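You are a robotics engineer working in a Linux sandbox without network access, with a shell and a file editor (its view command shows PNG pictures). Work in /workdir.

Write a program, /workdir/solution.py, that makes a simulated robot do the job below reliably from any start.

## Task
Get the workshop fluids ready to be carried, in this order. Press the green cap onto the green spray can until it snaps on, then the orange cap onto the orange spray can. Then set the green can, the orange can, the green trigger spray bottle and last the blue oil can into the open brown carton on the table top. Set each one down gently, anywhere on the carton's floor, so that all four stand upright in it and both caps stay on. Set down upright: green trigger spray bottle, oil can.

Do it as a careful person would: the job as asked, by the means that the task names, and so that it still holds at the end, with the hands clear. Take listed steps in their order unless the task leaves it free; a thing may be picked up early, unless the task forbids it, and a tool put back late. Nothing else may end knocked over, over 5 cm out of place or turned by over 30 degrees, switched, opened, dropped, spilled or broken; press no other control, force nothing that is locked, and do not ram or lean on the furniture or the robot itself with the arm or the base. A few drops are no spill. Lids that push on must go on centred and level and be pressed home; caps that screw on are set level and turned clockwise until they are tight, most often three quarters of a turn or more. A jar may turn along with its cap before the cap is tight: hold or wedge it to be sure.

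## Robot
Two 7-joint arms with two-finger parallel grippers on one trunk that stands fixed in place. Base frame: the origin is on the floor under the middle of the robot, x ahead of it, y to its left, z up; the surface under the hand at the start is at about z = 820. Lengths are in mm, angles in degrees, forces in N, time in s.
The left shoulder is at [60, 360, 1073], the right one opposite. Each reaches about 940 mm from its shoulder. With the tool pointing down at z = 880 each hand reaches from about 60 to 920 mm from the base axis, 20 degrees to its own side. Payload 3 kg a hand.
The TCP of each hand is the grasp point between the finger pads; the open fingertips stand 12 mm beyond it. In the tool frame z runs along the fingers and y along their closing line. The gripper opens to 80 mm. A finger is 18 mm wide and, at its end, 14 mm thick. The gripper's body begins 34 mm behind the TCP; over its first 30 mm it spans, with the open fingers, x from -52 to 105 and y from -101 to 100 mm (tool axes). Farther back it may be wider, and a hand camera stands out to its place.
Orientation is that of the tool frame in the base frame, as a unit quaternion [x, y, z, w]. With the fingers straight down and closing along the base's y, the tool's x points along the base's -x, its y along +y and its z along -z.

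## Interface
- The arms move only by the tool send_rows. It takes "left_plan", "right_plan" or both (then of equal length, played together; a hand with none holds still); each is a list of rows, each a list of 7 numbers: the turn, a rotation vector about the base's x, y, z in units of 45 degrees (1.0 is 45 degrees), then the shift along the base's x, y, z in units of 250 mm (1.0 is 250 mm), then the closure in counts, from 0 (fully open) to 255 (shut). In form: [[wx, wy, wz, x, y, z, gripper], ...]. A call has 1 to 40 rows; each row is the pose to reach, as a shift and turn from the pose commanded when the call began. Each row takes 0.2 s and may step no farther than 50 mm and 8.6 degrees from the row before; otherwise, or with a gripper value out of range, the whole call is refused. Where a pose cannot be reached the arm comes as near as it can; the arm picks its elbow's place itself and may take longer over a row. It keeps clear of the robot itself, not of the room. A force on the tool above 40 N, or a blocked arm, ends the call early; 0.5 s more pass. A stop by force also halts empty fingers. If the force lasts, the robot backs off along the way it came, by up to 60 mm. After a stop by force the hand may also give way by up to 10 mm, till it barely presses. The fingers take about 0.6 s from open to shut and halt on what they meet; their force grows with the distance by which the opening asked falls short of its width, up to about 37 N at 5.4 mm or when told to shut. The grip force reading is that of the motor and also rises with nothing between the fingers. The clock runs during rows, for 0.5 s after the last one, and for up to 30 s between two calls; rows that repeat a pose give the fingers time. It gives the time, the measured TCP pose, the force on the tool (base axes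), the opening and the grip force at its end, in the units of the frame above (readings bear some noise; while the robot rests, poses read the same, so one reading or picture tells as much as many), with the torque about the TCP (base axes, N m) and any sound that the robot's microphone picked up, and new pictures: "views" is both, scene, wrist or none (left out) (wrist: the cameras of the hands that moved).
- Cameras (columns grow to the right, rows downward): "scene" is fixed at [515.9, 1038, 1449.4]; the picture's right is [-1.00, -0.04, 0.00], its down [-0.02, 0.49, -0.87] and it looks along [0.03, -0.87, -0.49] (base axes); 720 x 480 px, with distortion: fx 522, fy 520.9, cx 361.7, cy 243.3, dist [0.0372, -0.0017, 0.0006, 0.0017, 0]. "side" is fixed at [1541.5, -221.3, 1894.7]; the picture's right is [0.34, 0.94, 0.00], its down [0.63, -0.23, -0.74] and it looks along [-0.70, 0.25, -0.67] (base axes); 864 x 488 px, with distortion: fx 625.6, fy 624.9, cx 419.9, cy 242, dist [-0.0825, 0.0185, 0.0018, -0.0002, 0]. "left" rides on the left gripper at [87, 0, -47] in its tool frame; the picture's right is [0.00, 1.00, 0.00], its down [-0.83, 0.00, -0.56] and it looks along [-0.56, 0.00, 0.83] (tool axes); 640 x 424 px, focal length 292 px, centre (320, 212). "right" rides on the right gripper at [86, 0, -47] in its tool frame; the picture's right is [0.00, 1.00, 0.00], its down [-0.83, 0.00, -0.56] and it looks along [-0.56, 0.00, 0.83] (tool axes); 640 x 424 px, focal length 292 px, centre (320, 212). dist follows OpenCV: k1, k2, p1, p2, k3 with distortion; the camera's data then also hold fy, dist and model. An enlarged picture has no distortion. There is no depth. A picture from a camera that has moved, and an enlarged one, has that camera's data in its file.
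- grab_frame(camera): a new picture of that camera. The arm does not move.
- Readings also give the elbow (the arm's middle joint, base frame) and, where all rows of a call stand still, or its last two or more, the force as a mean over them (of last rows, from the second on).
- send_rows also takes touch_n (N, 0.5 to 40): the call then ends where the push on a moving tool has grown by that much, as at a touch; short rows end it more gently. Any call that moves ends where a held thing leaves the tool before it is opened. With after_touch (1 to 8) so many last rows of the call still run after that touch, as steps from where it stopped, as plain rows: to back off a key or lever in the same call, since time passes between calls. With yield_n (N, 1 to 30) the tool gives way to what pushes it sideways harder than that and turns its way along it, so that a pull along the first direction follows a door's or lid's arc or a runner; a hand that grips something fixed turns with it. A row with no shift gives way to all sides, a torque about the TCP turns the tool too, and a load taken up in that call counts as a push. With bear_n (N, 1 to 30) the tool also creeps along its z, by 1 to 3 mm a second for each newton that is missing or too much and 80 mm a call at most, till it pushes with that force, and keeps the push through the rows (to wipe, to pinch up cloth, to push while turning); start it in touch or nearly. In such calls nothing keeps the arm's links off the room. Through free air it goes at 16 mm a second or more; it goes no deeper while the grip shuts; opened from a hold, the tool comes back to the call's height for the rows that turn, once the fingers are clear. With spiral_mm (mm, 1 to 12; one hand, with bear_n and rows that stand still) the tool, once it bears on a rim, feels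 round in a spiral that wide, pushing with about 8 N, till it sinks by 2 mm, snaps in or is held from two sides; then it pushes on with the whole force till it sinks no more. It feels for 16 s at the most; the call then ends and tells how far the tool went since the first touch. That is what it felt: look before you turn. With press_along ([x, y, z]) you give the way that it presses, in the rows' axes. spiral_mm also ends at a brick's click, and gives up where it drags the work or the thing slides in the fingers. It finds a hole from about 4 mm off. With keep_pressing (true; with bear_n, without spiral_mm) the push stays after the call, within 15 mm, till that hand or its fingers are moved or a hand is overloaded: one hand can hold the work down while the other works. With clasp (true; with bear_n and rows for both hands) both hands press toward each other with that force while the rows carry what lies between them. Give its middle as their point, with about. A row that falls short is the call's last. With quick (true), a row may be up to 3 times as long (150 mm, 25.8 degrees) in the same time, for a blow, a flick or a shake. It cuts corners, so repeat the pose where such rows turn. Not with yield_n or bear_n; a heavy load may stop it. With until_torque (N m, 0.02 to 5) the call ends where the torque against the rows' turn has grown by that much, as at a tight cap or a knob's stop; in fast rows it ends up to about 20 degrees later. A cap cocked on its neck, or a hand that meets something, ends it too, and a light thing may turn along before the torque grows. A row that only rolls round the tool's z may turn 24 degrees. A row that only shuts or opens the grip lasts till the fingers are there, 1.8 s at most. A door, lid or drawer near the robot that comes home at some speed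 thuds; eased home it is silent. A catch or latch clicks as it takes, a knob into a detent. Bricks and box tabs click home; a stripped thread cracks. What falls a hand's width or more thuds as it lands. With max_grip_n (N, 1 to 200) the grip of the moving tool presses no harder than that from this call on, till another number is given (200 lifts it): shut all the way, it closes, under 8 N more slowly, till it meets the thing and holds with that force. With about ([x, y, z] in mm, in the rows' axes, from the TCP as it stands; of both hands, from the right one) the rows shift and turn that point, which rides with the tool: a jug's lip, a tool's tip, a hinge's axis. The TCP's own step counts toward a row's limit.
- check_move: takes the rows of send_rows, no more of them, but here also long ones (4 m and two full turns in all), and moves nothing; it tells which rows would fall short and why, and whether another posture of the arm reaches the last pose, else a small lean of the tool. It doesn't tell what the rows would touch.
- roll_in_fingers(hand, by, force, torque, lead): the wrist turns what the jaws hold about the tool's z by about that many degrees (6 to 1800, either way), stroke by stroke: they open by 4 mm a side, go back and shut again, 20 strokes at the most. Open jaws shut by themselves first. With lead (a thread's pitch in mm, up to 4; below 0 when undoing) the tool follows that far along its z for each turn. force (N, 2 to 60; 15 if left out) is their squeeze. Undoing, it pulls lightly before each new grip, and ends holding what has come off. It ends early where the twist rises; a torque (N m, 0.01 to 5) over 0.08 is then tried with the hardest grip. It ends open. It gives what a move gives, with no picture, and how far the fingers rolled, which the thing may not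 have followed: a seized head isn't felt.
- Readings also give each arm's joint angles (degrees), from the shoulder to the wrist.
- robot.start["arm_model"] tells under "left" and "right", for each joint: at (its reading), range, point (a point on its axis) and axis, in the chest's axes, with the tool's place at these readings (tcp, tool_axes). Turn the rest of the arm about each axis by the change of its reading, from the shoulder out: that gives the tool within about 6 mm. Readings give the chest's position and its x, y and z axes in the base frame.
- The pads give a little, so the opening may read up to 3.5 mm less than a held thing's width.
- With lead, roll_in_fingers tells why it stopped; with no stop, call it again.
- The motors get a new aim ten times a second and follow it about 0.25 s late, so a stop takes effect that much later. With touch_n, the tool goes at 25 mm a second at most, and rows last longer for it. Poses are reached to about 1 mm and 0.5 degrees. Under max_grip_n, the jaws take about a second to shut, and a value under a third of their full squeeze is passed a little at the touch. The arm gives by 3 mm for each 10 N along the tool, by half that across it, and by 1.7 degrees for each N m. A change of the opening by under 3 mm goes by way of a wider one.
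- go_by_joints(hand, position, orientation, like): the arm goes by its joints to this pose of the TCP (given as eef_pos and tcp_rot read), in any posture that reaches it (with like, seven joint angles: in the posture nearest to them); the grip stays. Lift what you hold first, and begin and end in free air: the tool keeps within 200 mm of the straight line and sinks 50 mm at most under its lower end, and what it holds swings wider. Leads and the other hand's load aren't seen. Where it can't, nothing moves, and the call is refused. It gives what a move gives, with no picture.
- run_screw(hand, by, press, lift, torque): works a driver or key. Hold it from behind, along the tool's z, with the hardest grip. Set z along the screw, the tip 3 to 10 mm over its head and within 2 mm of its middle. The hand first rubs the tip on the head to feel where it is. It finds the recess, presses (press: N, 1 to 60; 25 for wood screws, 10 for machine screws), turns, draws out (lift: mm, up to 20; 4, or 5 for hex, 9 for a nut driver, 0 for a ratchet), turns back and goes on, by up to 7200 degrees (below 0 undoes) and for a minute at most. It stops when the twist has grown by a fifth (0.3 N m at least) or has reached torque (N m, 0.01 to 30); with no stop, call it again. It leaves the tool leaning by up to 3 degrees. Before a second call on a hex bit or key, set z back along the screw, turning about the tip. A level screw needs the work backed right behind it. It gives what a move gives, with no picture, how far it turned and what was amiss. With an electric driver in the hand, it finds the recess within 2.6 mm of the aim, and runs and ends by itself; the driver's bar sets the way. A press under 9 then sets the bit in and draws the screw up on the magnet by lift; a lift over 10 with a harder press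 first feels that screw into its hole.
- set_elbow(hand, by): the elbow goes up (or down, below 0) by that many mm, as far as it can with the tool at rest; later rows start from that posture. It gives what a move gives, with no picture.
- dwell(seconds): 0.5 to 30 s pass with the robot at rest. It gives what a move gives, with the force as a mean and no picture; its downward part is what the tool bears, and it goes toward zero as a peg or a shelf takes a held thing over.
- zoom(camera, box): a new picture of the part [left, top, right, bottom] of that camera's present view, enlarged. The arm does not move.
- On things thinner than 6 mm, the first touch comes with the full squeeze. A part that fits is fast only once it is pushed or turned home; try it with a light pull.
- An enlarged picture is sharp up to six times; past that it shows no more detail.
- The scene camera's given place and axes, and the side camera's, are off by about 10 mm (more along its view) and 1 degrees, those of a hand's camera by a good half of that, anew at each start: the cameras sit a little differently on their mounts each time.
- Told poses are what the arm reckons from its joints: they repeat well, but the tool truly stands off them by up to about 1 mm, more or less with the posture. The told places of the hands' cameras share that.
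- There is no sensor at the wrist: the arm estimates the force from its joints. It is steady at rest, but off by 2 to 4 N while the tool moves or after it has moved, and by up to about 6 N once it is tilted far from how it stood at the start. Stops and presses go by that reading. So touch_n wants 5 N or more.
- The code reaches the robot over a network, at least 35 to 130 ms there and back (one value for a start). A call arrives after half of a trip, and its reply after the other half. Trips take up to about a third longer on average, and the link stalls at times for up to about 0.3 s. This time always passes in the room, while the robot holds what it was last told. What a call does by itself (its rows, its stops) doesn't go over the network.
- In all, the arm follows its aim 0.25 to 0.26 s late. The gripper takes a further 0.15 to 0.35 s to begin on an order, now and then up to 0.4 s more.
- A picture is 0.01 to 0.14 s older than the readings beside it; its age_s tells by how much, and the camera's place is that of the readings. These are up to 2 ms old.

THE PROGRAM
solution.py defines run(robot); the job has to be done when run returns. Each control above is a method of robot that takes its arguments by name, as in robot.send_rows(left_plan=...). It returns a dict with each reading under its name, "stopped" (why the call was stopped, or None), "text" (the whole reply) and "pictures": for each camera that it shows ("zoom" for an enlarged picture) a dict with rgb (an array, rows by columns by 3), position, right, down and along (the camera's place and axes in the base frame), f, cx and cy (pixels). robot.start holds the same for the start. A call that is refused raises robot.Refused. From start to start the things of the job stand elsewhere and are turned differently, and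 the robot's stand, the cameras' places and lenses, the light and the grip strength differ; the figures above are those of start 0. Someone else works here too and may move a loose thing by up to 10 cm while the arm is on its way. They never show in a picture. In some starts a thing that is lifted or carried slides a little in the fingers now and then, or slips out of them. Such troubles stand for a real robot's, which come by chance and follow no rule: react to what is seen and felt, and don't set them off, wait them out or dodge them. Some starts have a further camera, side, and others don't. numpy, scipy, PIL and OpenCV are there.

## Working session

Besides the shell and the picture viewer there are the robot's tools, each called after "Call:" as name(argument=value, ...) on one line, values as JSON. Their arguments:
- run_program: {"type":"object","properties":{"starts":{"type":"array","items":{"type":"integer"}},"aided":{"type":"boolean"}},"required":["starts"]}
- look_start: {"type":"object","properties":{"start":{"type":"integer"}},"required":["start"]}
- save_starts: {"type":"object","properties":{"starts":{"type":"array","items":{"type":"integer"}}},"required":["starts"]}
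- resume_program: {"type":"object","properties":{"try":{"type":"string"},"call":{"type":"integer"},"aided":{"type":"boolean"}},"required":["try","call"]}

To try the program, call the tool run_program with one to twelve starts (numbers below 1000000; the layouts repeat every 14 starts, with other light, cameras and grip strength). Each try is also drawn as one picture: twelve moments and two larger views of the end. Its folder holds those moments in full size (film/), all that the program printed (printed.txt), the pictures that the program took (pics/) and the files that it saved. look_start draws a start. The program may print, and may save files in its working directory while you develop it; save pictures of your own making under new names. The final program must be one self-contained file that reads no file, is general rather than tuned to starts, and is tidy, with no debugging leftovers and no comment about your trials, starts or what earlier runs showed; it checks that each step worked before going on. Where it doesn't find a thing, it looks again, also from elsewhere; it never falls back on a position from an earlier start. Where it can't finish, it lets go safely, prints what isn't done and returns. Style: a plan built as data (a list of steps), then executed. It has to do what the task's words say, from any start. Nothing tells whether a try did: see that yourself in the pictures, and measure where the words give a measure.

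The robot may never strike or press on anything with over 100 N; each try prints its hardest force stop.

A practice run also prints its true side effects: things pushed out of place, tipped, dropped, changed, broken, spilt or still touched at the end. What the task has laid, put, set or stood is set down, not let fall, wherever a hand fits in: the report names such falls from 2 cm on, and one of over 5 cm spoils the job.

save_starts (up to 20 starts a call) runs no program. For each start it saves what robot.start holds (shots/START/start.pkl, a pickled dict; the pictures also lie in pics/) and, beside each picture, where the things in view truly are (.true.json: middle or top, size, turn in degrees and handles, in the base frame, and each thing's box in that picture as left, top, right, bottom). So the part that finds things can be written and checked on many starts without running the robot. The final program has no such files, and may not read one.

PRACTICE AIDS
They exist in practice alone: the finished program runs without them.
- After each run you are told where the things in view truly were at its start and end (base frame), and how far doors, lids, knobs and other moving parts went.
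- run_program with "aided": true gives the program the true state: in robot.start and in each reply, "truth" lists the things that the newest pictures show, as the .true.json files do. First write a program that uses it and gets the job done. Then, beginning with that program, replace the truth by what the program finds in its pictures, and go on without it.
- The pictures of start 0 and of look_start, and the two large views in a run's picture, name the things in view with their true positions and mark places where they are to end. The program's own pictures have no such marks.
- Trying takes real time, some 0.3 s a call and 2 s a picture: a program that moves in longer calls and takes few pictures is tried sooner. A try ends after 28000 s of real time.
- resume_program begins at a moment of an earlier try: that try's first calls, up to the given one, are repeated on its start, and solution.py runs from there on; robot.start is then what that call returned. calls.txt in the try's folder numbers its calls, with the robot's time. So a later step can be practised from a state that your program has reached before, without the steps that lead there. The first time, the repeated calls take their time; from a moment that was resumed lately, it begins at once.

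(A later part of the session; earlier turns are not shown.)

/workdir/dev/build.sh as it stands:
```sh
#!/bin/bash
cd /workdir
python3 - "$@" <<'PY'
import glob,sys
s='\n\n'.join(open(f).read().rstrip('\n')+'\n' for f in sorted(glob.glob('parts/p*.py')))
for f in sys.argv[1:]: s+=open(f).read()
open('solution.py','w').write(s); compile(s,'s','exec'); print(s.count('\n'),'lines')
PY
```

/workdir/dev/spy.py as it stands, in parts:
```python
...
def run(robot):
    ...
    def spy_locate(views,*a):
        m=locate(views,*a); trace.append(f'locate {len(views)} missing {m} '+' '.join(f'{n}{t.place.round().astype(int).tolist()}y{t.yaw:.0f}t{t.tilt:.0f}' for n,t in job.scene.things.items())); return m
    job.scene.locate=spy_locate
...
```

```bash
cd /workdir; cat parts/p5_camera.py parts/p6_find.py
```

```text
# ---------------------------------------------------------------- pictures

CHANNEL_GAINS = np.float32([1.0, 1.4, 0.9])
NUDGE = 125.0    # how far someone else may move a thing


def finger_model(opening, tool):
    """The two fingers and their links, a little too large."""
    parts = []
    for side in (1, -1):
        tip = [(x, y, z) for x in (-11, 11) for y in (-3, 16) for z in (-18, 13)]
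        link = [(x, y, z) for x in (-12, 13) for y, z in ((0, -2), (18, 4), (0, -50), (48, -50))]
        parts += [Part("robot", np.add(points, (0, opening / 2, 0)) * (1, side, 1)) for points in (tip, link)]
    return Thing("fingers", Kind(parts, hand_solids(opening)[-2:]), *tool)


def arm_model(arm, pose, elbow):
    """A whole arm, as it stands in the way of the other hand's camera."""
    hand = [pose[:3] + (box[:3] + box[3:6] * CORNERS) @ tool_axes(pose).T for box in hand_solids(OPEN)]
    links = [(np.reshape(balls, (-1, 1, 3)) + 80 * BALL).reshape(-1, 3)
             for balls in ([*arm.posture(pose)[0], elbow], [elbow, arm.shoulder])]
    return Thing("arm", Kind([Part("robot", points) for points in hand + links], [drum(1, 0, 1)]), 0 * UP, np.eye(3))


def sample(image, pixels):
    pixels = np.float32(pixels)
    return cv2.remap(image, pixels[..., 0], pixels[..., 1], cv2.INTER_LINEAR, borderMode=cv2.BORDER_REPLICATE)


@dataclass
class Camera:
    """How a hand's camera is turned and shifted against its told place, and the tint that the bench has in it."""
    mount: np.ndarray = field(default_factory=lambda: np.zeros(6))
    bench: np.ndarray = field(default_factory=lambda: np.zeros(2))


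class View:
    """One picture of a hand's camera. The blockers are the robot's own parts and what it holds."""

    def __init__(self, picture, camera, blockers):
        self.camera, self.blockers, self.rgb = camera, blockers, picture["rgb"]
        self.size = np.array(self.rgb.shape[1::-1])
        self.focal, self.middle = picture["f"], np.array([picture["cx"], picture["cy"]])
        axes = Rotation.from_matrix(np.transpose([picture["right"], picture["down"], picture["along"]]))
        self.told = np.array(picture["position"]), axes.as_matrix()
        self.remount(camera.mount)

    def remount(self, mount):
        place, axes = self.told
        self.eye = place + axes @ mount[3:6]
        self.axes = axes @ Rotation.from_rotvec(mount[:3], degrees=True).as_matrix()

    @cached_property
    def shades(self):
        """The logarithms of the brightness, of red over green and of blue over green."""
        red, green, blue = cv2.split(cv2.GaussianBlur(np.float32(self.rgb), (0, 0), 0.8))
        return cv2.merge([np.log((red + green + blue) / 3 + 25),
                          np.log((red + 6) / (green + 6)), np.log((blue + 6) / (green + 6))])

    @cached_property
    def hues(self):
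        """For each of the hues, how surely each pixel has it."""
        red, blue = cv2.split(self.shades[..., 1:] - np.float32(self.camera.bench))
        warmth, redness = 0.55 * red - 0.83 * blue, 0.83 * red + 0.55 * blue
        return {"green": ramp(redness, -0.15, -0.33) * ramp(red, -0.08, -0.22),
                "orange": ramp(red, 0.27, 0.40) * ramp(blue, 0.2, 0.05),
                "blue": ramp(blue, 0.50, 0.66) * ramp(red, 0, -0.1),
                "yellow": ramp(blue, -0.45, -0.7) * ramp(np.abs(red - 0.05), 0.33, 0.22),
                "grey": ramp(warmth, -0.12, -0.24) * ramp(np.abs(redness), 0.2, 0.1),
                "wood": ramp(np.hypot(red, blue), 0.22, 0.14)}

    def depth(self, points):
        return (points - self.eye) @ self.axes[:, 2]

    def project(self, points):
        local = (points - self.eye) @ self.axes
        return self.middle + self.focal * local[..., :2] / np.maximum(local[..., 2:], 1)

    def rays(self, pixels):
        flat = (pixels - self.middle) / self.focal
        return unit(np.concatenate([flat, np.ones_like(flat[..., :1])], -1)) @ self.axes.T

    def on_level(self, pixels, height):
        rays = self.rays(pixels)
        return self.eye + rays * (height - self.eye[2]) / rays[..., 2:]

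    def shows(self, pixels, margin=2):
        return ((pixels > margin) & (pixels < self.size - 1 - margin)).all(-1)

    def first_hits(self, pixels, things):
        """For each pixel, the number of the part that it shows (-1 for none) and that part's distance."""
        rays = self.rays(pixels)
        depths = np.array([part.depths(thing.to_local(self.eye), rays @ thing.axes)
                           for thing in things for part in thing.kind.parts])
        nearest = depths.min(0)
        return np.where(np.isfinite(nearest), depths.argmin(0), -1), nearest

    def scene(self, thing, others):
        """The thing, followed by all that may hide it."""
        return [thing] + [other for other in (*self.blockers, *others) if other.name != thing.name]

    @cached_property
    def uncovered(self):
        """An image that is 0 where a blocker is seen, and 1 elsewhere."""
        image = np.ones(self.rgb.shape[:2], np.float32)
        for points in (blocker.to_base(part.points) for blocker in self.blockers for part in blocker.kind.parts):
            pixels = np.int32(self.project(points[self.depth(points) > 15]))
            if len(pixels) > 2:
                cv2.fillConvexPoly(image, cv2.convexHull(pixels), 0)
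        return image

    def level(self, image, corner, cell, size):
        """The image laid on a level grid with this corner, and where on that grid it can be trusted."""
        x, y, z = corner - self.eye
        lens = np.array([[self.focal, 0, self.middle[0]], [0, self.focal, self.middle[1]], [0, 0, 1]])
        matrix = lens @ self.axes.T @ [[cell, 0, x], [0, cell, y], [0, 0, z]]
        image, uncovered = (cv2.warpPerspective(source, matrix, size, flags=cv2.INTER_LINEAR | cv2.WARP_INVERSE_MAP)
                            for source in (image, self.uncovered))
        x, y = np.float32(x + cell * np.arange(size[0])), np.float32(y + cell * np.arange(size[1]))[:, None]
        ahead = x * self.axes[0, 2] + y * self.axes[1, 2] + z * self.axes[2, 2] > 0
        return image, (uncovered > 0.99) & ahead & (np.hypot(x, y) < -1.8 * z)


class Bench:
    """Level slices over the bench that tell what some views together see at each place."""
    CELL, MARGIN = 5.0, 48
    XS, YS = np.arange(150, 1080, CELL), np.arange(-780, 780, CELL)

    def __init__(self, views):
        self.views, self.slices = views, {}

    @classmethod
    def lay(cls, view, image, height, fine):
        return view.level(image, np.array([cls.XS[0], cls.YS[0], height]), cls.CELL / fine,
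                          (fine * len(cls.XS), fine * len(cls.YS)))

    def slice(self, channel, height):
        """The share of the views that see a hue there or, for "edges", the direction in which they see edges."""
        if (channel, height) not in self.slices:
            total, count = 0, 0.7
            for view in self.views:
                if channel == "edges":
                    image, seen = self.lay(view, view.shades * CHANNEL_GAINS, height, 3)
                    dx, dy = cv2.Sobel(image, -1, 1, 0), cv2.Sobel(image, -1, 0, 1)
                    xx, xy, yy = (cv2.transform(a * b, np.ones((1, 3))) for a, b in ((dx, dx), (dx, dy), (dy, dy)))
                    grain = cv2.GaussianBlur(cv2.merge([part / (xx + yy + 0.3) for part in (xx - yy, 2 * xy)]), (0, 0), 1.3)
                    value, seen = grain[::3, ::3] @ np.complex64([1, 1j]), seen[::3, ::3]
                else:
                    value, seen = self.lay(view, view.hues[channel], height, 1)
                total, count = total + seen * value, count + np.float32(seen)
            self.slices[channel, height] = np.pad(total / count, self.MARGIN)
        return self.slices[channel, height]

    def bare_places(self):
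        """Places on the bench with nothing but its wood around them."""
        wood = self.slice("wood", TABLE)[self.MARGIN:-self.MARGIN, self.MARGIN:-self.MARGIN]
        bare = np.pad(cv2.medianBlur(np.uint8(wood > 0.45), 3)[1:-1, 1:-1], 1)
        room = cv2.distanceTransform(bare, cv2.DIST_L2, 5)[::10, ::10] * self.CELL
        return [np.array([self.XS[10 * j], self.YS[10 * i], TABLE]) for i, j in np.argwhere(room > 75)]

    def scores(self, thing):
        """How well the thing's marks agree with the views for each shift of it along the bench."""
        total = np.zeros((len(self.YS), len(self.XS)), np.float32)
        for channel, point, weight, tangent in thing.kind.marks:
            x, y, z = thing.to_base(point)
            layer = 12
            if channel == "edges":
                layer, weight = 2, -weight * complex(*(thing.axes @ tangent)[:2]).conjugate() ** 2
            if z > TABLE:
                image = self.slice(channel, TABLE + layer * ((z - TABLE) // layer + 0.5))
                i, j = self.MARGIN + round(y / self.CELL), self.MARGIN + round(x / self.CELL)
                total += (weight * image[i:i + len(self.YS), j:j + len(self.XS)]).real
        return total

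    def guesses(self, postures, count, near=None):
        """The likeliest places for a thing that is given in several postures at the origin."""
        scores = np.array([self.scores(posture) for posture in postures])
        if near is not None:
            scores[:, np.hypot(self.XS - near[0], self.YS[:, None] - near[1]) > NUDGE] = -np.inf
        found = []
        for _ in range(count):
            k, i, j = np.unravel_index(scores.argmax(), scores.shape)
            found.append(replace(postures[k], place=postures[k].place + [self.XS[j], self.YS[i], 0]))
            alike = [np.trace(posture.axes.T @ postures[k].axes) > 2.7 for posture in postures]
            scores[alike, max(i - 8, 0):i + 9, max(j - 8, 0):j + 9] = -np.inf
        return found


def bench_matches(views, reach):
    """Pixels of two views that show the same spot of the bench's pattern, for each pair of views."""
    half, fine = 13, 3
    border, maps, matches = half + reach + 1, [], []
    for view in views:
        image, seen = Bench.lay(view, view.shades[..., 0], TABLE, fine)
        pattern = np.tanh((cv2.GaussianBlur(image, (0, 0), 0.7) - cv2.GaussianBlur(image, (0, 0), 4.5)) / 0.04)
        seen = cv2.erode(np.uint8(seen), np.ones((2 * half + 9,) * 2))
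        maps.append((pattern, np.pad(seen[border:-border, border:-border], border)))
    for (i, (first, seen)), (j, (second, seen_too)) in itertools.combinations(enumerate(maps), 2):
        corners = cv2.goodFeaturesToTrack(first, 300, 0.003, 15, mask=seen & seen_too, blockSize=13)
        pairs = []
        for x, y in [] if corners is None else np.int32(corners[:, 0]):
            patch, area = (image[y - r:y + r + 1, x - r:x + r + 1] for image, r in ((first, half), (second, half + reach)))
            likeness = cv2.matchTemplate(area, patch, cv2.TM_CCOEFF_NORMED)
            _, best, _, (u, v) = cv2.minMaxLoc(likeness)
            if best > 0.7 and 0 < min(u, v) and max(u, v) < 2 * reach:
                near = likeness[v - 1:v + 2, u - 1:u + 2]
                mixed = (near[0, 2] + near[2, 0] - near[0, 0] - near[2, 2]) / 4
                bend = [[2 * best - near[1, 0] - near[1, 2], mixed], [mixed, 2 * best - near[0, 1] - near[2, 1]]]
                if np.linalg.eigvalsh(bend)[0] > 0.02:
                    peak = np.linalg.solve(bend, [near[1, 2] - near[1, 0], near[2, 1] - near[0, 1]]) / 2
                    pairs.append([(x, y, 0), (x + u - reach + peak[0], y + v - reach + peak[1], 0)])
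        if pairs:
            spots = np.array(pairs) * Bench.CELL / fine + [Bench.XS[0], Bench.YS[0], TABLE]
            matches.append((views[i], views[i].project(spots[:, 0]), views[j], views[j].project(spots[:, 1])))
    return matches


def calibrate(camera, views):
    """Finds the bench's tint in this camera, and the mount with which its views agree on the bench's pattern."""
    tints = np.concatenate([view.shades[::6, ::6, 1:].reshape(-1, 2) for view in views])
    tints = tints[tints[:, 0] - tints[:, 1] > 0.3]
    camera.bench = np.median(tints, 0)
    for _ in range(8):
        camera.bench = tints[np.argsort(np.linalg.norm(tints - camera.bench, axis=1))[:len(tints) // 2]].mean(0)

    def misses(mount, matches):
        for view in views:
            view.remount(mount)
        errors = [0.3 * mount / [1, 1, 1, 10, 10, 10]]
        for first, pixels, second, other_pixels in matches:
            a, b = first.on_level(pixels, TABLE), second.on_level(other_pixels, TABLE)
            parallax = unit((a - first.eye) / (TABLE - first.eye[2]) - (b - second.eye) / (TABLE - second.eye[2]))
            errors += [dot(a - b, parallax), np.cross(a - b, parallax)[:, 2]]
        return np.concatenate(errors)

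    for reach, scales in ((15, (5, 2, 1)), (4, (0.7, 0.4))):
        matches = bench_matches(views, reach)
        for scale in scales:
            camera.mount = least_squares(misses, camera.mount, loss="cauchy", f_scale=scale,
                                         x_scale=[0.1, 0.1, 0.1, 1, 1, 1], args=(matches,)).x
        for view in views:
            view.remount(camera.mount)
# ---------------------------------------------------------------- finding things

# The merit is the share of the model's outline that lies on edges, less where its colours are wrong.
# The size counts the points of the outline that the views show.
Fit = namedtuple("Fit", "thing merit size")

FAINT_EDGE = 0.03


def silhouette(view, part, thing):
    """Points along the part's outline as the view sees it, and the outward normals in the picture."""
    corners = thing.to_base(part.points)
    depth = view.depth(corners)
    pixels = view.project(corners)
    if depth.min() < 10 or (pixels.max(0) < 0).any() or (pixels.min(0) > view.size).any():
        return np.empty((0, 3)), np.empty((0, 2))
    first = cv2.convexHull(np.float32(pixels), returnPoints=False)[:, 0]
    second = np.roll(first, -1)
    sides = pixels[second] - pixels[first]
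    ends = np.r_[0, np.cumsum(np.linalg.norm(sides, axis=1))]
    spacing = max(3.5, min(part.radius, 60) / 12 * view.focal / depth.mean())
    along = np.arange(spacing / 2, ends[-1], spacing)
    k = np.searchsorted(ends, along) - 1
    share = (along - ends[k]) / (ends[k + 1] - ends[k])
    near, far = (1 - share) / depth[first[k]], share / depth[second[k]]
    points = corners[first[k]] + (far / (near + far))[:, None] * (corners[second[k]] - corners[first[k]])
    return points, unit(sides[k])[:, ::-1] * [1, -1]


class Edges:
    """The visible outline of a thing's model in some views, and the edges that the pictures show across it."""

    def __init__(self, thing, views, others, reach):
        self.thing = thing
        self.offsets = np.arange(-reach, reach + 0.1, 0.5)
        found = [self.trace(view, others) for view in views]
        self.motion, self.pixel, self.strength = (np.concatenate(column) for column in zip(*found))

    def trace(self, view, others):
        thing, parts = self.thing, self.thing.kind.parts
        outlines = [silhouette(view, part, thing) for part in parts]
        points, normals = (np.concatenate(column) for column in zip(*outlines))
        owner = np.repeat(np.arange(len(parts)), [len(outline[0]) for outline in outlines])
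        pixels = view.project(points)
        keep = view.shows(pixels, 4)
        if keep.any():
            scene = view.scene(thing, others)
            colours = np.array([part.colour for one in scene for part in one.kind.parts] + [""])
            probes = pixels + np.array([-0.6, 1.5, 4])[:, None, None] * normals
            hits, distance = (column.reshape(3, -1) for column in view.first_hits(probes.reshape(-1, 2), scene))
            keep &= (hits[0] == owner) & ((colours[hits[1]] != colours[owner]) | (colours[owner] == "brown"))
            keep &= ((hits[1:] < len(parts)) | (distance[1:] > distance[0])).all(0)
        if not keep.any():
            return np.empty((0, 6)), np.empty(0), np.empty((0, len(self.offsets)))
        points, normals, owner, pixels = points[keep], normals[keep], owner[keep], pixels[keep]

        pixel = view.depth(points) / view.focal
        slant = dot(normals, pixels - view.middle) / view.focal
        across = np.c_[normals, -slant] @ view.axes.T
        motion = np.c_[across, np.cross(points - thing.middle, across) * np.pi / 180]

        line = pixels[:, None] + (self.offsets / pixel[:, None])[..., None] * normals[:, None]
        step = np.maximum(1, 0.4 / pixel)[:, None, None] * normals[:, None]
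        side = step[..., ::-1] * [1, -1]
        patch = {(i, j): sample(view.shades, line + i * step + 1.5 * j * side) * CHANNEL_GAINS
                 for i in (-1, 1) for j in (-1, 1)}
        over = ((patch[1, 1] + patch[1, -1] - patch[-1, 1] - patch[-1, -1]) ** 2).sum(-1) / 4
        beside = ((patch[1, 1] - patch[1, -1] + patch[-1, 1] - patch[-1, -1]) ** 2).sum(-1) / 4
        padded = np.pad(over, ((0, 0), (1, 1)), constant_values=np.inf)
        strength = over / (over + 2 * beside + (2 * FAINT_EDGE) ** 2)
        strength *= (over >= padded[:, :-2]) & (over > padded[:, 2:]) & view.shows(line)
        for hue in set(VIVID) & set(colours[owner]):
            rows = colours[owner] == hue
            within, without = (sample(view.hues[hue], line[rows] + k * step[rows]) for k in (-2.5, 2.5))
            strength[rows] *= 0.15 + 0.85 * ramp(within - without, 0, 0.6)
        return motion, pixel, strength

    def blur(self, slack):
        return np.hypot(slack, 0.6 * self.pixel)[:, None]

    def weights(self, step, slack):
        misses = self.offsets - (self.motion @ step)[:, None]
        return self.strength * np.exp(-0.5 * (misses / self.blur(slack)) ** 2)

    def support(self, step):
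        """The share of the outline that lies on edges once the thing has made this step."""
        return float(self.weights(step, 1.2).max(1).mean())

    def best_step(self, steps):
        """Of many steps, the one that lays most of the outline on edges."""
        near = np.maximum.reduce([np.roll(np.pad(self.strength, ((0, 0), (6, 6))), k, 1) * np.exp(-k * k / 24)
                                  for k in range(-5, 6)])
        rows = np.arange(len(near))[::len(near) // 700 + 1]
        cells = np.int32((np.float32(self.motion[rows] @ steps.T) - self.offsets[0]) * 2 + 6.5)
        return steps[near[rows[:, None], np.clip(cells, 0, near.shape[1] - 1)].sum(0).argmax()]

    def settle(self, step, freedom, slacks):
        """Draws the outline to the nearest edges by a mixture of the steps in `freedom`."""
        motion = self.motion @ freedom.T
        for slack in slacks:
            weights = self.weights(step, slack)
            total = weights.sum(1) + 1e-9
            trust = 0.1 * total / (total + 0.15) / self.blur(slack)[:, 0] ** 2
            step = np.linalg.solve(motion.T * trust @ motion + np.eye(len(freedom)),
                                   motion.T @ (trust * (weights @ self.offsets) / total)) @ freedom
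        return step


def hues_seen(thing, views, others):
    """For each colour of the model and each hue, how surely the pixels that show that colour have that hue."""
    corners = thing.to_base(np.concatenate([part.points for part in thing.kind.parts]))
    colours, values = [], []
    for view in views:
        pixels = np.clip(view.project(corners), 0, view.size - 1)
        pixels = np.linspace(pixels.min(0), pixels.max(0), 18)
        pixels = np.stack(np.meshgrid(*pixels.T), -1).reshape(-1, 2)
        hits = view.first_hits(pixels, view.scene(thing, others))[0]
        own = (hits >= 0) & (hits < len(thing.kind.parts))
        colours += [thing.kind.parts[k].colour for k in hits[own]]
        values.append([view.hues[hue][tuple(np.int32(pixels[own].round()).T[::-1])] for hue in HUES])
    values = np.concatenate(values, 1)
    return {colour: dict(zip(HUES, values[:, np.array(colours) == colour])) for colour in set(colours)}


def label_of(can, views, others):
    """The name of a bare can by the colour of its label, or None if that is not clear."""
    label = hues_seen(can, views, others).get("label")
    lead = label["green"].mean() - label["orange"].mean() if label else 0
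    return None if abs(lead) < 0.012 else "green can" if lead > 0 else "orange can"


def fit(thing, views, others, freedom):
    """Moves a thing till its outline lies on the edges, by up to each of the steps (shift, turn) in `freedom`."""
    freedom = np.array(freedom, float)
    arms = thing.to_base(thing.kind.cloud) - thing.middle
    reaches = [np.linalg.norm(step[:3] + np.cross(np.radians(step[3:]), arms), axis=1).max() for step in freedom]
    shares = [np.linspace(-1, 1, 2 * min(int(reach / 2), 6) + 1) if reach > 2 else [0] for reach in reaches[:3]]
    steps = np.array(list(itertools.product(*shares))) @ freedom[:3]
    for span in (round(max(reaches)) + 4, 7, 5):
        edges = Edges(thing, views, others, span)
        if len(edges.pixel) < 12:
            return Fit(thing, 0.0, 0)
        step = edges.settle(edges.best_step(steps), freedom, (2, 1.5, 1.5, 1, 1, 0.7, 0.7))
        thing, steps = thing.moved(step), np.zeros((1, 6))
    vivid = [hues[colour] for colour, hues in hues_seen(thing, views, others).items() if colour in VIVID]
    coloured = ramp(np.concatenate(vivid).mean(), 0, 0.55) if vivid else 1
    return Fit(thing, edges.support(step) * coloured, len(edges.pixel))


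def fit_resting(thing, views, others, reach):
    """Fits a thing that may have slid and turned on its support by about `reach`."""
    spin = np.degrees(reach / np.linalg.norm((thing.to_base(thing.kind.cloud) - thing.middle)[:, :2], axis=1).max())
    return fit(thing, views, others, np.diag([reach, reach, 0, 0, 0, spin])[[0, 1] if thing.is_round else [0, 1, 5]])


def fit_held(thing, view, others, tool):
    """Fits a thing that may have slid between the fingers, or swung about their closing line."""
    closing = tool[1][:, 1]
    down, ahead, across = (np.r_[shift, 0, 0, 0] for shift in (14 * UP, 6 * np.cross(closing, UP), 2 * closing))

    def swung(start, angle):
        middle = tool[0] + Rotation.from_rotvec(angle * closing, degrees=True).apply(start.middle - tool[0])
        swing = np.r_[np.cross(np.radians(9) * closing, middle - tool[0]), 9 * closing]
        result = fit(start.moved(np.r_[middle - start.middle, angle * closing]), [view], others, [down, ahead, swing, across])
        return result._replace(merit=result.merit - 0.08)

    def best(fits):
        return max(fits, key=lambda result: result.merit * ramp(result.size, 0, 40))

    lower = thing.moved(-1.5 * down)
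    result = best([fit(start, [view], others, [down, ahead, across]) for start in (thing, lower)] + [swung(thing, 0)])
    if result.merit < 0.5:
        result = best([result] + [swung(start, angle) for start in (thing, lower) for angle in (-36, -24, -12, 12, 24, 36)])
    return result


def turned_right(cap, views, others):
    """The cap with its closed end up if its upper end is lit, and with its hollow up if that end is dark."""
    foot, contrasts = cap.middle - CAP_HEIGHT / 2 * UP, []
    top, wall = (foot + np.concatenate([ring(*size) for size in sizes])
                 for sizes in (((45, 8), (45, 16), (45, 22)), ((15, 32.5), (25, 32.3), (33, 32.1))))
    for view in views:
        shades = []
        for points in (top, wall[dot(unit((wall - foot) * [1, 1, 0]), unit(view.eye - wall)) > 0.25]):
            pixels = view.project(points)
            seen = (view.first_hits(pixels, view.scene(cap, others))[0] == 0) & view.shows(pixels)
            if seen.sum() > 10:
                shades.append(np.median(sample(view.shades, pixels[None, seen])[..., 0]))
        if len(shades) == 2:
            contrasts.append(shades[0] - shades[1])
    if contrasts and (np.median(contrasts) > 0.08) != (cap.tilt < 90):
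        return cap.moved([0, 0, 0, 0, 180, 0])
    return cap


def postures(name, kind, upright):
    """The ways in which a thing may rest on the bench at the origin: upright, or else toppled."""
    turns = np.arange(0, 180, 2.5) if name == "carton" else np.arange(0, 360, 12)
    if upright:
        tilts = [np.eye(3)]
    elif kind.round:
        tilts = [about_y(90), about_y(180)]
    else:
        tilts = [about_y(90) @ about_z(roll) for roll in (90, -90)]
    corners, found = np.concatenate([part.points for part in kind.parts]), []
    for tilt in tilts:
        lowest = (corners @ tilt[2]).min()
        for turn in [0] if kind.round and abs(tilt[2, 2]) > 0.99 else turns:
            thing = Thing(name, kind, (TABLE - lowest) * UP, about_z(turn) @ tilt)
            found.append(replace(thing, place=thing.place - thing.middle * [1, 1, 0]))
    return found


def overlap(thing, others):
    """How deep the thing's model reaches into the others, leaving out what sits on top of it."""
    points = thing.to_base(thing.kind.cloud)
    return max([-solid_distance(other.kind.solids, other.to_local(points)).min()
                for other in others if abs(other.bottom - thing.bottom) < 100], default=0)
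```

```bash
cd /workdir; cat parts/p7_motion.py parts/p8_scene.py
```

```text
# ---------------------------------------------------------------- moving

FAST, STEADY, SLOW = 44.0, 34.0, 5.0    # mm a row
SHUT = 255


class Arms:
    """Sends poses to the two arms and keeps their latest readings."""

    def __init__(self, robot, planner):
        self.robot, self.planner = robot, planner
        self.reading = robot.start
        self.closure = dict.fromkeys(SIDES, 0)

    def width(self, hand):
        return self.reading[f"{hand}_grip_width"]

    def frame(self, hand):
        return (np.array(self.reading[f"{hand}_eef_pos"]),
                Rotation.from_quat(self.reading[f"{hand}_tcp_rot"]).as_matrix())

    def pose(self, hand):
        """The measured pose, its yaw wound as the last joint stands."""
        place, axes = self.frame(hand)
        yaw = np.degrees(np.arctan2(-axes[0, 1], axes[1, 1]))
        along = about_z(-yaw) @ axes[:, 2]
        wound = self.planner.arms[hand].heading(place) + SIDES[hand] * self.reading[f"{hand}_joint angles"][6]
        return np.r_[place, wound + wrap(yaw - wound), np.degrees(np.arctan2(along[0], -along[2]))]

    def rows(self, hand, poses):
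        place, axes = self.frame(hand)
        turns = Rotation.from_matrix(tool_axes(poses) @ axes.T).as_rotvec(degrees=True) / 45
        return [[*turn.tolist(), *((pose[:3] - place) / 250).tolist(), self.closure[hand]]
                for turn, pose in zip(turns, np.asarray(poses))]

    def send(self, rows, **options):
        """Returns why the rows were stopped, if they were, and raises Trouble if shut fingers are empty."""
        try:
            self.reading = self.robot.send_rows(**{f"{hand}_plan": plan for hand, plan in rows.items()}, **options)
        except self.robot.Refused as refusal:
            raise Trouble(f"a move was refused: {refusal}") from refusal
        stopped = self.reading["stopped"]
        if "left the tool" in (stopped or ""):
            self.reading = self.robot.dwell(seconds=0.5)
        for hand in SIDES:
            if self.closure[hand] and self.width(hand) < 3:
                self.closure[hand] = 0
                raise Trouble(f"the {hand} hand has nothing in its fingers")
        return stopped

    def glide(self, goals, speed=FAST, **options):
        """Moves hands along straight lines, easing in and out. Returns why it stopped early, if it did."""
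        starts = {hand: self.pose(hand) for hand in goals}
        ways = np.array([goals[hand] - starts[hand] for hand in goals])
        steps = max(np.linalg.norm(ways[:, :3], axis=1).max() / speed, np.linalg.norm(ways[:, 3:], axis=1).max() / 7.6)
        if steps > 22:
            halfway = {hand: (starts[hand] + goals[hand]) / 2 for hand in goals}
            return self.glide(halfway, speed, **options) or self.glide(goals, speed, **options)
        paces = np.r_[0.4, np.ones(max(int(np.ceil(steps - 0.8)), 0)), 0.4, 0]
        shares = np.cumsum(paces)[:, None] / paces.sum()
        return self.send({hand: self.rows(hand, starts[hand] + shares * way) for hand, way in zip(goals, ways)},
                         **options)

    def follow(self, hand, waypoints, speed=FAST):
        """Moves through free air, and raises Trouble if the hand is stopped or falls short."""
        for waypoint in waypoints:
            if np.abs(waypoint - self.pose(hand)).max() < 0.6:
                continue
            stopped = self.glide({hand: waypoint}, speed)
            if not stopped and np.abs(waypoint - self.pose(hand)).max() > 4:
                stopped = self.glide({hand: waypoint}, speed)
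            if stopped:
                raise Trouble(f"the {hand} hand was stopped: {stopped}")
            if np.abs(waypoint - self.pose(hand)).max() > 12:
                raise Trouble(f"the {hand} hand fell short of its way")

    def settle(self, hand, pose):
        """Brings the hand to a nearby pose as exactly as it goes."""
        self.follow(hand, [pose], STEADY)
        if np.abs(pose - self.pose(hand)).max() > 0.7:
            self.follow(hand, [pose], STEADY)

    def feel_down(self, hand, pose, force):
        """Goes slowly to a pose and tells whether a touch of this force ended the move."""
        return bool(self.glide({hand: pose}, SLOW, touch_n=force))

    def grip(self, hand, closure):
        self.closure[hand] = closure
        for _ in range(2):
            self.send({hand: [[0, 0, 0, 0, 0, 0, closure]] * 2})
            if closure or self.width(hand) > OPEN - 2:
                break
        return self.width(hand)

    def heard(self, sound):
        return any(line.startswith("heard") and sound in line for line in self.reading["text"].splitlines())

# ---------------------------------------------------------------- keeping track of the things

FOUND = 0.36       # the least merit of a thing in several views from afar
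CONFIRMED = 0.42   # the same in a view from close by


def other_hand(hand):
    return "right" if hand == "left" else "left"


class Scene:
    """What is known of the things: those that rest somewhere, and the one in a hand."""

    def __init__(self, robot, arms):
        self.robot, self.arms = robot, arms
        self.cameras = {hand: Camera() for hand in SIDES}
        self.things = {}
        self.holder, self.load = None, None
        self.snapped, self.packed = set(), set()
        self.doubted = set()

    def others(self, *names):
        return [thing for name, thing in self.things.items() if name not in names]

    def held(self):
        place, axes = self.arms.frame(self.holder)
        return replace(self.load, place=place + axes @ self.load.place, axes=axes @ self.load.axes)

    def hold(self, hand, thing):
        self.holder, self.load = hand, thing.seen_from(*self.arms.frame(hand))
        self.things.pop(thing.name, None)
        self.packed.discard(thing.name)

    def release(self):
        self.holder, self.load = None, None

    def look(self, hand):
        arms, other = self.arms, other_hand(hand)
        blockers = [finger_model(arms.width(hand), arms.frame(hand)),
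                    arm_model(arms.planner.arms[other], arms.pose(other), arms.reading[f"{other}_elbow"])]
        if self.load:
            blockers.append(self.held())
        return View(self.robot.grab_frame(camera=hand)["pictures"][hand], self.cameras[hand], blockers)

    def find(self, name, kind, bench, found):
        """Seeks a thing where it was and at the likeliest places that the things found so far leave free."""
        views, others = bench.views, list({**self.things, **found}.values())

        def fits(guesses):
            results = (fit_resting(guess, views, others, 10) for guess in guesses)
            return [result for result in results
                    if result.merit > FOUND and result.size > 100 and overlap(result.thing, found.values()) < 12]

        def search(upright):
            guesses = bench.guesses(postures(name, kind, upright), 4)
            results = fits(replace(guess, place=guess.place + CARTON_WALL * UP)
                           if "carton" in found and in_carton(guess.middle, found["carton"]) else guess for guess in guesses)
            return [result for result in results if kind is not BARE_CAN or label_of(result.thing, views, others) == name]

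        if name in self.things:
            unmoved = fits([replace(self.things[name], kind=kind)])
        else:
            unmoved = []
        results = unmoved + search(True)
        if self.things and not unmoved and name != "carton":
            results += search(False)
            results += fits(Thing(name, kind, self.things[can].place + CAP_SEAT * UP, np.eye(3))
                            for can in set(self.things) - self.snapped if CAPS.get(can) == name)
        if results:
            thing = max(results, key=lambda result: result.merit).thing
            found[name] = turned_right(thing, views, others) if name in CAPS.values() and thing.is_round else thing
        return bool(results)

    def locate(self, bench):
        """Finds all things anew, and returns the names of those that are not found."""
        found = {}
        missing = [name for name in ("carton", "spray bottle", "oil can") if not self.find(name, KINDS[name], bench, found)]
        for can, cap in CAPS.items():
            if can in self.snapped and self.find(can, CAPPED[can], bench, found):
                continue
            apart = dict(found)
            lost = [name for name in (cap, can) if not self.find(name, KINDS[name], bench, apart)]
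            if not lost:
                self.snapped.discard(can)
            if can not in self.snapped:
                found = apart
            missing += lost
        self.things.update(found)
        return missing

    def confirm(self, name, views, if_in_sight=False):
        """Corrects the place of a thing, and raises Trouble if it or one of its neighbours has been moved."""
        thing, others = self.things[name], self.others(name)
        if if_in_sight and len(Edges(thing, views, others, 1).pixel) < 45:
            return
        result = fit_resting(thing, views, others, 10)
        for guess in Bench(views).guesses(postures(name, thing.kind, thing.is_upright), 2, thing.middle):
            rival = fit_resting(replace(guess, place=guess.place + (thing.bottom - guess.bottom) * UP), views, others, 10)
            if (rival.merit > max(result.merit + 0.06, CONFIRMED) and rival.size > result.size / 2
                    and overlap(rival.thing, others) < 12 and np.linalg.norm(rival.thing.place - result.thing.place) > 8):
                self.things[name] = rival.thing
                raise Trouble(f"the {name} is not where it was")
        if result.merit < CONFIRMED:
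            raise Trouble(f"the {name} is not where it was")
        self.things[name] = result.thing
        for other in others:
            result = fit_resting(other, views, self.others(other.name), 6)
            if result.merit < 0.27 and result.size > 80 and other.name not in self.doubted:
                self.doubted.add(other.name)
                raise Trouble(f"the {other.name} is not where it was")

    def refit_load(self, view):
        """Corrects how the load sits in the fingers, and tells whether it was seen and has not swung."""
        before = self.held()
        result = fit_held(before, view, self.others(), self.arms.frame(self.holder))
        if result.merit < 0.35:
            return False
        self.hold(self.holder, result.thing)
        return dot(before.axes[:, 2], result.thing.axes[:, 2]) > np.cos(np.radians(6))

    def confirm_load(self, view):
        if not self.refit_load(view):
            raise Trouble(f"the {self.load.name} does not sit in the fingers as it did")
```

```bash
cd /workdir; cat parts/p9_job.py
```

```text
# ---------------------------------------------------------------- the job

# Poses of the left hand; the right hand takes their mirror images.
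PARK = (400, 470, 1250, -50, 18)
SURVEY = [[(590, 200, 1230, -15, -24), (620, 230, 1280, 60, -20), (450, 330, 1300, 0, -15),
           (600, 420, 1280, -80, -15), (680, 300, 1220, -165, -5)],
          [(760, 230, 1200, -30, -10), (560, 560, 1220, 10, -10), (380, 420, 1250, 30, -35)]]
ROUNDS = 24
PATIENCE = 5    # how often the same trouble may come

Step = namedtuple("Step", "words action is_done name")


def mirrored(pose, hand):
    return np.array(pose, float) * [1, SIDES[hand], 1, SIDES[hand], 1]


class Job:
    """Carries out a plan. After any trouble it frees its hands, surveys the bench and goes on with what is left."""

    def __init__(self, robot):
        self.planner = Planner(robot.start)
        self.arms = Arms(robot, self.planner)
        self.scene = Scene(robot, self.arms)
        self.aim = None
        self.left = []

    def execute(self, plan):
        self.left, troubles = list(plan), []
        for _ in range(ROUNDS):
            try:
                self.free_hands()
                self.survey()
                self.left = [step for step in plan if not step.is_done(self, step.name)]
                if not self.left:
                    break
                if not any(self.move_aside(thing) for thing in self.scene.others() if not thing.is_upright):
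                    self.work()
            except Trouble as trouble:
                print("trouble:", trouble)
                troubles.append(str(trouble))
                self.planner.setbacks += [self.aim.pose] if self.aim else []
                self.aim = None
                if troubles.count(str(trouble)) == PATIENCE:
                    break
        for ending in (self.free_hands, self.lower_and_open, self.free_hands, self.park):
            try:
                ending()
            except Trouble as trouble:
                print("trouble:", trouble)
        for step in self.left:
            print("not done:", step.words)

    def work(self):
        while self.left:
            step = self.left[0]
            step.action(self, step.name)
            print("done:", step.words)
            self.left.pop(0)
            self.scene.doubted.clear()

    # ---- looking around

    def survey(self):
        """Looks at the bench from more and more places till all things are found."""
        scene = self.scene
        if scene.things:
            self.park()
        views = [scene.look(hand) for hand in SIDES]
        for poses in SURVEY:
            for pose in poses:
                if stopped := self.arms.glide({hand: mirrored(pose, hand) for hand in SIDES}):
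                    raise Trouble(f"the survey was stopped: {stopped}")
                views += [scene.look(hand) for hand in SIDES]
            for camera in () if scene.things else scene.cameras.values():
                calibrate(camera, [view for view in views if view.camera is camera])
            bench = Bench(views)
            missing = scene.locate(bench)
            if not missing:
                self.planner.bare_places = [place for place in bench.bare_places()
                                            if not in_carton(place, scene.things["carton"])]
                return
        raise Trouble("cannot find the " + " and the ".join(missing))

    # ---- moving about

    def go(self, hand, goal):
        load = self.scene.load if hand == self.scene.holder else None
        way = self.planner.route(hand, self.arms.pose(hand), goal, load, obstacles(self.scene.others()))
        if way is None:
            raise Trouble(f"the {hand} hand has no free way")
        self.arms.follow(hand, way, STEADY if load else FAST)

    def park(self, hands=tuple(SIDES)):
        for hand in hands:
            if np.abs(self.arms.pose(hand) - mirrored(PARK, hand)).max() > 10:
                self.go(hand, mirrored(PARK, hand))

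    def approach(self, option, pose):
        """Brings the hand to a pose above an option, with the other hand out of the way."""
        self.park([other_hand(option.hand)])
        self.aim = option
        self.go(option.hand, pose)

    def descend(self, hand, pose):
        """Goes down through what should be free air."""
        if self.arms.feel_down(hand, pose, 8):
            raise Trouble(f"the {hand} hand touched something on its way down")

    # ---- taking and letting go

    def take(self, planned, pick):
        scene, arms, hand, name = self.scene, self.arms, pick.hand, planned.name

        def pose():
            thing = scene.things[name]
            turn = replace(thing, axes=thing.axes @ planned.axes.T).yaw
            return np.r_[thing.to_base(planned.to_local(pick.pose[:3])), pick.pose[3] + turn, pick.pose[4]]

        self.approach(pick, raised(pose(), HOVER))
        scene.confirm(name, [scene.look(hand)])
        arms.follow(hand, [raised(pose(), HOVER - 15)], 20)
        self.descend(hand, pose())
        scene.confirm(name, [scene.look(hand)], if_in_sight=True)
        if np.abs(pose() - arms.pose(hand)).max() > 3:
            self.descend(hand, pose())
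        if abs(arms.grip(hand, SHUT) - planned.kind.width) > 6:
            raise Trouble(f"the {name} is not in the fingers as it should be")
        thing, (place, axes) = scene.things[name], arms.frame(hand)
        scene.hold(hand, replace(thing, place=thing.place + axes[:, 1] * dot(place - pose()[:3], axes[:, 1])))
        arms.follow(hand, [raised(arms.pose(hand), 30)], 12)

    def set_down(self, foot, yaw, lying=False):
        """Lowers the load from above this place till it is felt to rest, and returns it as it rests."""
        scene, arms, hand = self.scene, self.arms, self.scene.holder
        pose = pose_over(scene.load, foot, yaw, lying)
        arms.follow(hand, [np.r_[pose[:2], arms.pose(hand)[2], pose[3:]]], 20)
        for force in (6, 9):
            touched = arms.feel_down(hand, raised(pose, -25), force)
            if arms.pose(hand)[2] < pose[2] + 6:
                break
        else:
            scene.refit_load(scene.look(hand))
        thing = scene.held()
        if not touched or thing.bottom > foot[2] + 15:
            raise Trouble(f"the {thing.name} does not come to rest")
        thing = thing if lying else replace(thing, axes=about_z(thing.yaw))
        return replace(thing, place=thing.place + (foot[2] - thing.bottom) * UP)

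    def let_go(self, thing):
        """Opens the fingers, draws the hand away and checks that the thing rests as it should."""
        scene, arms, hand = self.scene, self.arms, self.scene.holder
        arms.grip(hand, 0)
        scene.release()
        scene.things[thing.name] = thing
        pose = arms.pose(hand)
        if abs(pose[4]) > 70:
            pose[:3] -= 40 * tool_axes(pose)[:, 2]
        arms.follow(hand, [pose, raised(pose, HOVER)], 20)
        scene.confirm(thing.name, [scene.look(hand)], if_in_sight=True)

    # ---- putting things right

    def free_hands(self):
        """Lifts the hands out from among the things, and sets aside what they still hold."""
        scene, arms = self.scene, self.arms
        if scene.load and not arms.closure[scene.holder]:
            scene.release()
        for hand in SIDES:
            if hand != scene.holder and arms.width(hand) < OPEN - 5:
                arms.grip(hand, 0)
            pose = arms.pose(hand)
            lifts = np.arange(20, TABLE + (400 if hand == scene.holder else 320) - pose[2], 20)
            lifts = [lift for lift in lifts if lift < HOVER or np.isfinite(self.planner.arms[hand].strain(raised(pose, lift)))]
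            if lifts:
                arms.glide({hand: raised(pose, lifts[-1])}, 20)
        if scene.load:
            self.set_aside()

    def set_aside(self):
        """Rests the load on a bare place of the bench."""
        scene = self.scene
        spot = self.planner.rest(scene.holder, scene.load, scene.others())
        if not spot:
            raise Trouble(f"there is no room for the {scene.load.name}")
        there = Thing(scene.load.name, scene.load.kind, *carried(scene.load, spot.pose))
        self.approach(spot, raised(spot.pose, HOVER))
        scene.refit_load(scene.look(spot.hand))
        self.let_go(self.set_down(np.r_[there.place[:2], TABLE], spot.pose[3], not there.is_upright))

    def move_aside(self, thing):
        """Moves a thing to a bare place, turning it up if it has toppled. Tells whether there was a way to."""
        picks = self.planner.clearing_picks(thing, self.scene.others(thing.name))
        if picks:
            self.take(thing, picks[0])
            self.set_aside()
        return bool(picks)

    def choose(self, options, thing):
        """The best option for a thing. If there is none, it or a neighbour is moved out of the crowd for the next try."""
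        if options:
            return options[0]
        gaps = {other.name: np.linalg.norm((other.middle - thing.middle)[:2])
                for other in self.scene.others("carton", *self.scene.packed)}
        crowd = [name for name in sorted(gaps, key=gaps.get) if gaps[name] < 200]
        if len(crowd) > 1:
            any(self.move_aside(self.scene.things[name]) for name in crowd)
        raise Trouble(f"no hand can bring the {thing.name} to its place")

    def lower_and_open(self):
        """The last resort with a load: it goes straight down till it touches."""
        hand = self.scene.holder
        if hand:
            pose = self.arms.pose(hand)
            self.arms.feel_down(hand, raised(pose, TABLE - pose[2]), 8)
            self.arms.grip(hand, 0)

    # ---- the two kinds of step

    def is_capped(self, name):
        return name in self.scene.snapped

    def cap(self, name):
        scene, arms = self.scene, self.arms
        cap, can = scene.things[CAPS[name]], scene.things[name]
        picks = self.planner.cap_picks(cap, can, scene.others(cap.name, name)) if cap.is_upright and can.is_upright else []
        self.take(cap, self.choose(picks, cap if can.is_upright else can))
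        hand = scene.holder
        press = self.planner.press(hand, upright_grasp(scene.load), can, obstacles(scene.others(name)))
        if not press:
            raise Trouble(f"the {name} is out of reach in this grasp")

        def seat(above):
            return pose_over(scene.load, scene.things[name].place + (CAP_SEAT + above) * UP, press.pose[3])

        self.approach(press, past_the_cap(seat(0)))
        for close in (False, True):
            view = scene.look(hand)
            scene.confirm_load(view)
            scene.confirm(name, [view], if_in_sight=close)
            arms.settle(hand, seat(42))
        for force, depth in ((6, 15), (20, 30), (28, 40)):
            arms.feel_down(hand, seat(-depth), force)
            if arms.heard("snap"):
                scene.snapped.add(name)
                return self.let_go(replace(scene.things[name], kind=CAPPED[name]))
            if arms.pose(hand)[2] > seat(26)[2] and force > 6:
                break
        raise Trouble(f"the {cap.name} did not snap on")

    def is_packed(self, name):
        thing = self.scene.things[name]
        return name in self.scene.packed and thing.is_upright and in_carton(thing.place, self.scene.things["carton"])

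    def pack(self, name):
        scene = self.scene
        names = [step.name for step in self.left if step.action is Job.pack]
        things, carton = [scene.things[one] for one in names], scene.things["carton"]
        picks = [self.planner.picks(thing, obstacles(scene.others(*names[:k + 1]))) if thing.is_upright else []
                 for k, thing in enumerate(things)]
        spot = self.choose(self.planner.layouts(things, picks, carton, scene.others("carton", *names)), things[0])
        self.take(things[0], next(pick for pick in picks[0] if pick[1:3] == spot[1:3]))
        self.approach(spot, raised(spot.pose, CARRY))
        views = [scene.look(spot.hand), scene.look(other_hand(spot.hand))]
        scene.confirm_load(views[0])
        scene.confirm("carton", views)
        foot = scene.things["carton"].to_base(carton.to_local(standing_at(things[0], spot).place))
        thing = self.set_down(foot, spot.pose[3])
        scene.packed.add(name)
        self.let_go(thing)


PLAN = [
    Step("press the green cap onto the green can", Job.cap, Job.is_capped, "green can"),
    Step("press the orange cap onto the orange can", Job.cap, Job.is_capped, "orange can"),
    Step("set the green can into the carton", Job.pack, Job.is_packed, "green can"),
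    Step("set the orange can into the carton", Job.pack, Job.is_packed, "orange can"),
    Step("set the spray bottle into the carton", Job.pack, Job.is_packed, "spray bottle"),
    Step("set the oil can into the carton", Job.pack, Job.is_packed, "oil can"),
]


def run(robot):
    Job(robot).execute(PLAN)
```

```bash
cd /workdir; sed -i "s/locate {len(views)} missing/locate {len(views.views)} missing/" dev/spy.py; dev/build.sh dev/spy.py; cat dev/rp.py; cat dev/lib.py | head -60; cat dev/ed.py
```

```text
1749 lines
exec(open('/workdir/dev/data.py').read())
class FakeArms(Arms):
    def __init__(s,r,P): s.reading=r; s.planner=P
class Replay:
    def __init__(s,run):
        D=pickle.load(open(glob.glob('/workdir/runs/'+run)[0]+'/log.pkl','rb')); s.L=D['log']; s.C={h:Camera(*x) for h,x in D['cams'].items()}; s.P=Planner(D['start'])
    def thing(s,p): return Thing(p[0],CAPPED[p[0]] if p[1] else KINDS[p[0]],p[2],p[3])
    def scene(s,k):
        l=s.L[k]; sc=Scene(None,FakeArms(l['last'],s.P)); sc.cameras=s.C; sc.things={p[0]:s.thing(p) for p in l['things']}; sc.snapped=set(l['snapped'])
        if l['held']:
            t=s.thing(l['held']); sc.hold(min(SIDES,key=lambda h:np.linalg.norm(sc.arms.frame(h)[0]-t.middle)),t)
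        class R:
            def grab_frame(_,camera): return dict(pictures={camera:l['pic']})
        sc.robot=R(); return sc
    def view(s,k): return s.scene(k).look(s.L[k]['cam'])
    def show(s,ks,cols=4,w=480,draw=True):
        ims=[]
        for k in ks:
            v=s.view(k); im=overlay(v,list(s.scene(k).things.values())+v.blockers) if draw else v.rgb[...,::-1].copy(); cv2.putText(im,f"{k} {s.L[k]['tag']}",(5,22),0,.8,(0,255,255),2); ims.append(im)
        cv2.imwrite('/workdir/dev/m1.png',mont(ims,cols,w))
if __name__=='__main__' and len(sys.argv)>2: Replay(sys.argv[1]).show([int(a) for a in sys.argv[2:]])
import glob,pickle,time,json,sys
import numpy as np
for f in sorted(glob.glob('/workdir/parts/p*.py')): exec(compile(open(f).read(),f,'exec'))
np.set_printoptions(suppress=True,linewidth=200,precision=1)
NAMES={'chain lube can':'green can','brake cleaner can':'orange can','empty brake carton':'carton','spray bottle':'spray bottle','oil can':'oil can'}
def from_truth(t,name):
    off={'oil can':28,'spray bottle':9}.get(name,0); a=np.radians(t['yaw'])
    return Thing(name,KINDS[name],np.array([t['centre'][0]+off*np.cos(a),t['centre'][1]+off*np.sin(a),t['foot_top_z'][0]]),about_z(t['yaw']))
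def true_world(s):
    sys.path.insert(0,'/workdir/dev'); from truth import truth
    T=truth(s%14); W={}
    for t in T:
        if t['name'] in NAMES: W[NAMES[t['name']]]=from_truth(t,NAMES[t['name']])
    lids=sorted([t for t in T if t['name']=='lid'],key=lambda t:t['centre'][1])
    W['orange cap']=from_truth(lids[-1],'orange cap')
    W['green cap']=from_truth(lids[0] if len(lids)>1 else dict(centre={2:[362,-79],11:[350,-160]}[s%14],yaw=0,foot_top_z=[820]),'green cap')
    return W
def sub(f,a,b,n=1):
    f='/workdir/parts/'+[x for x in __import__('os').listdir('/workdir/parts') if x.startswith(f)][0]
    s=open(f).read(); assert s.count(a)>=1,(f,a); assert n==0 or s.count(a)==n,(f,a,s.count(a)); open(f,'w').write(s.replace(a,b))
```

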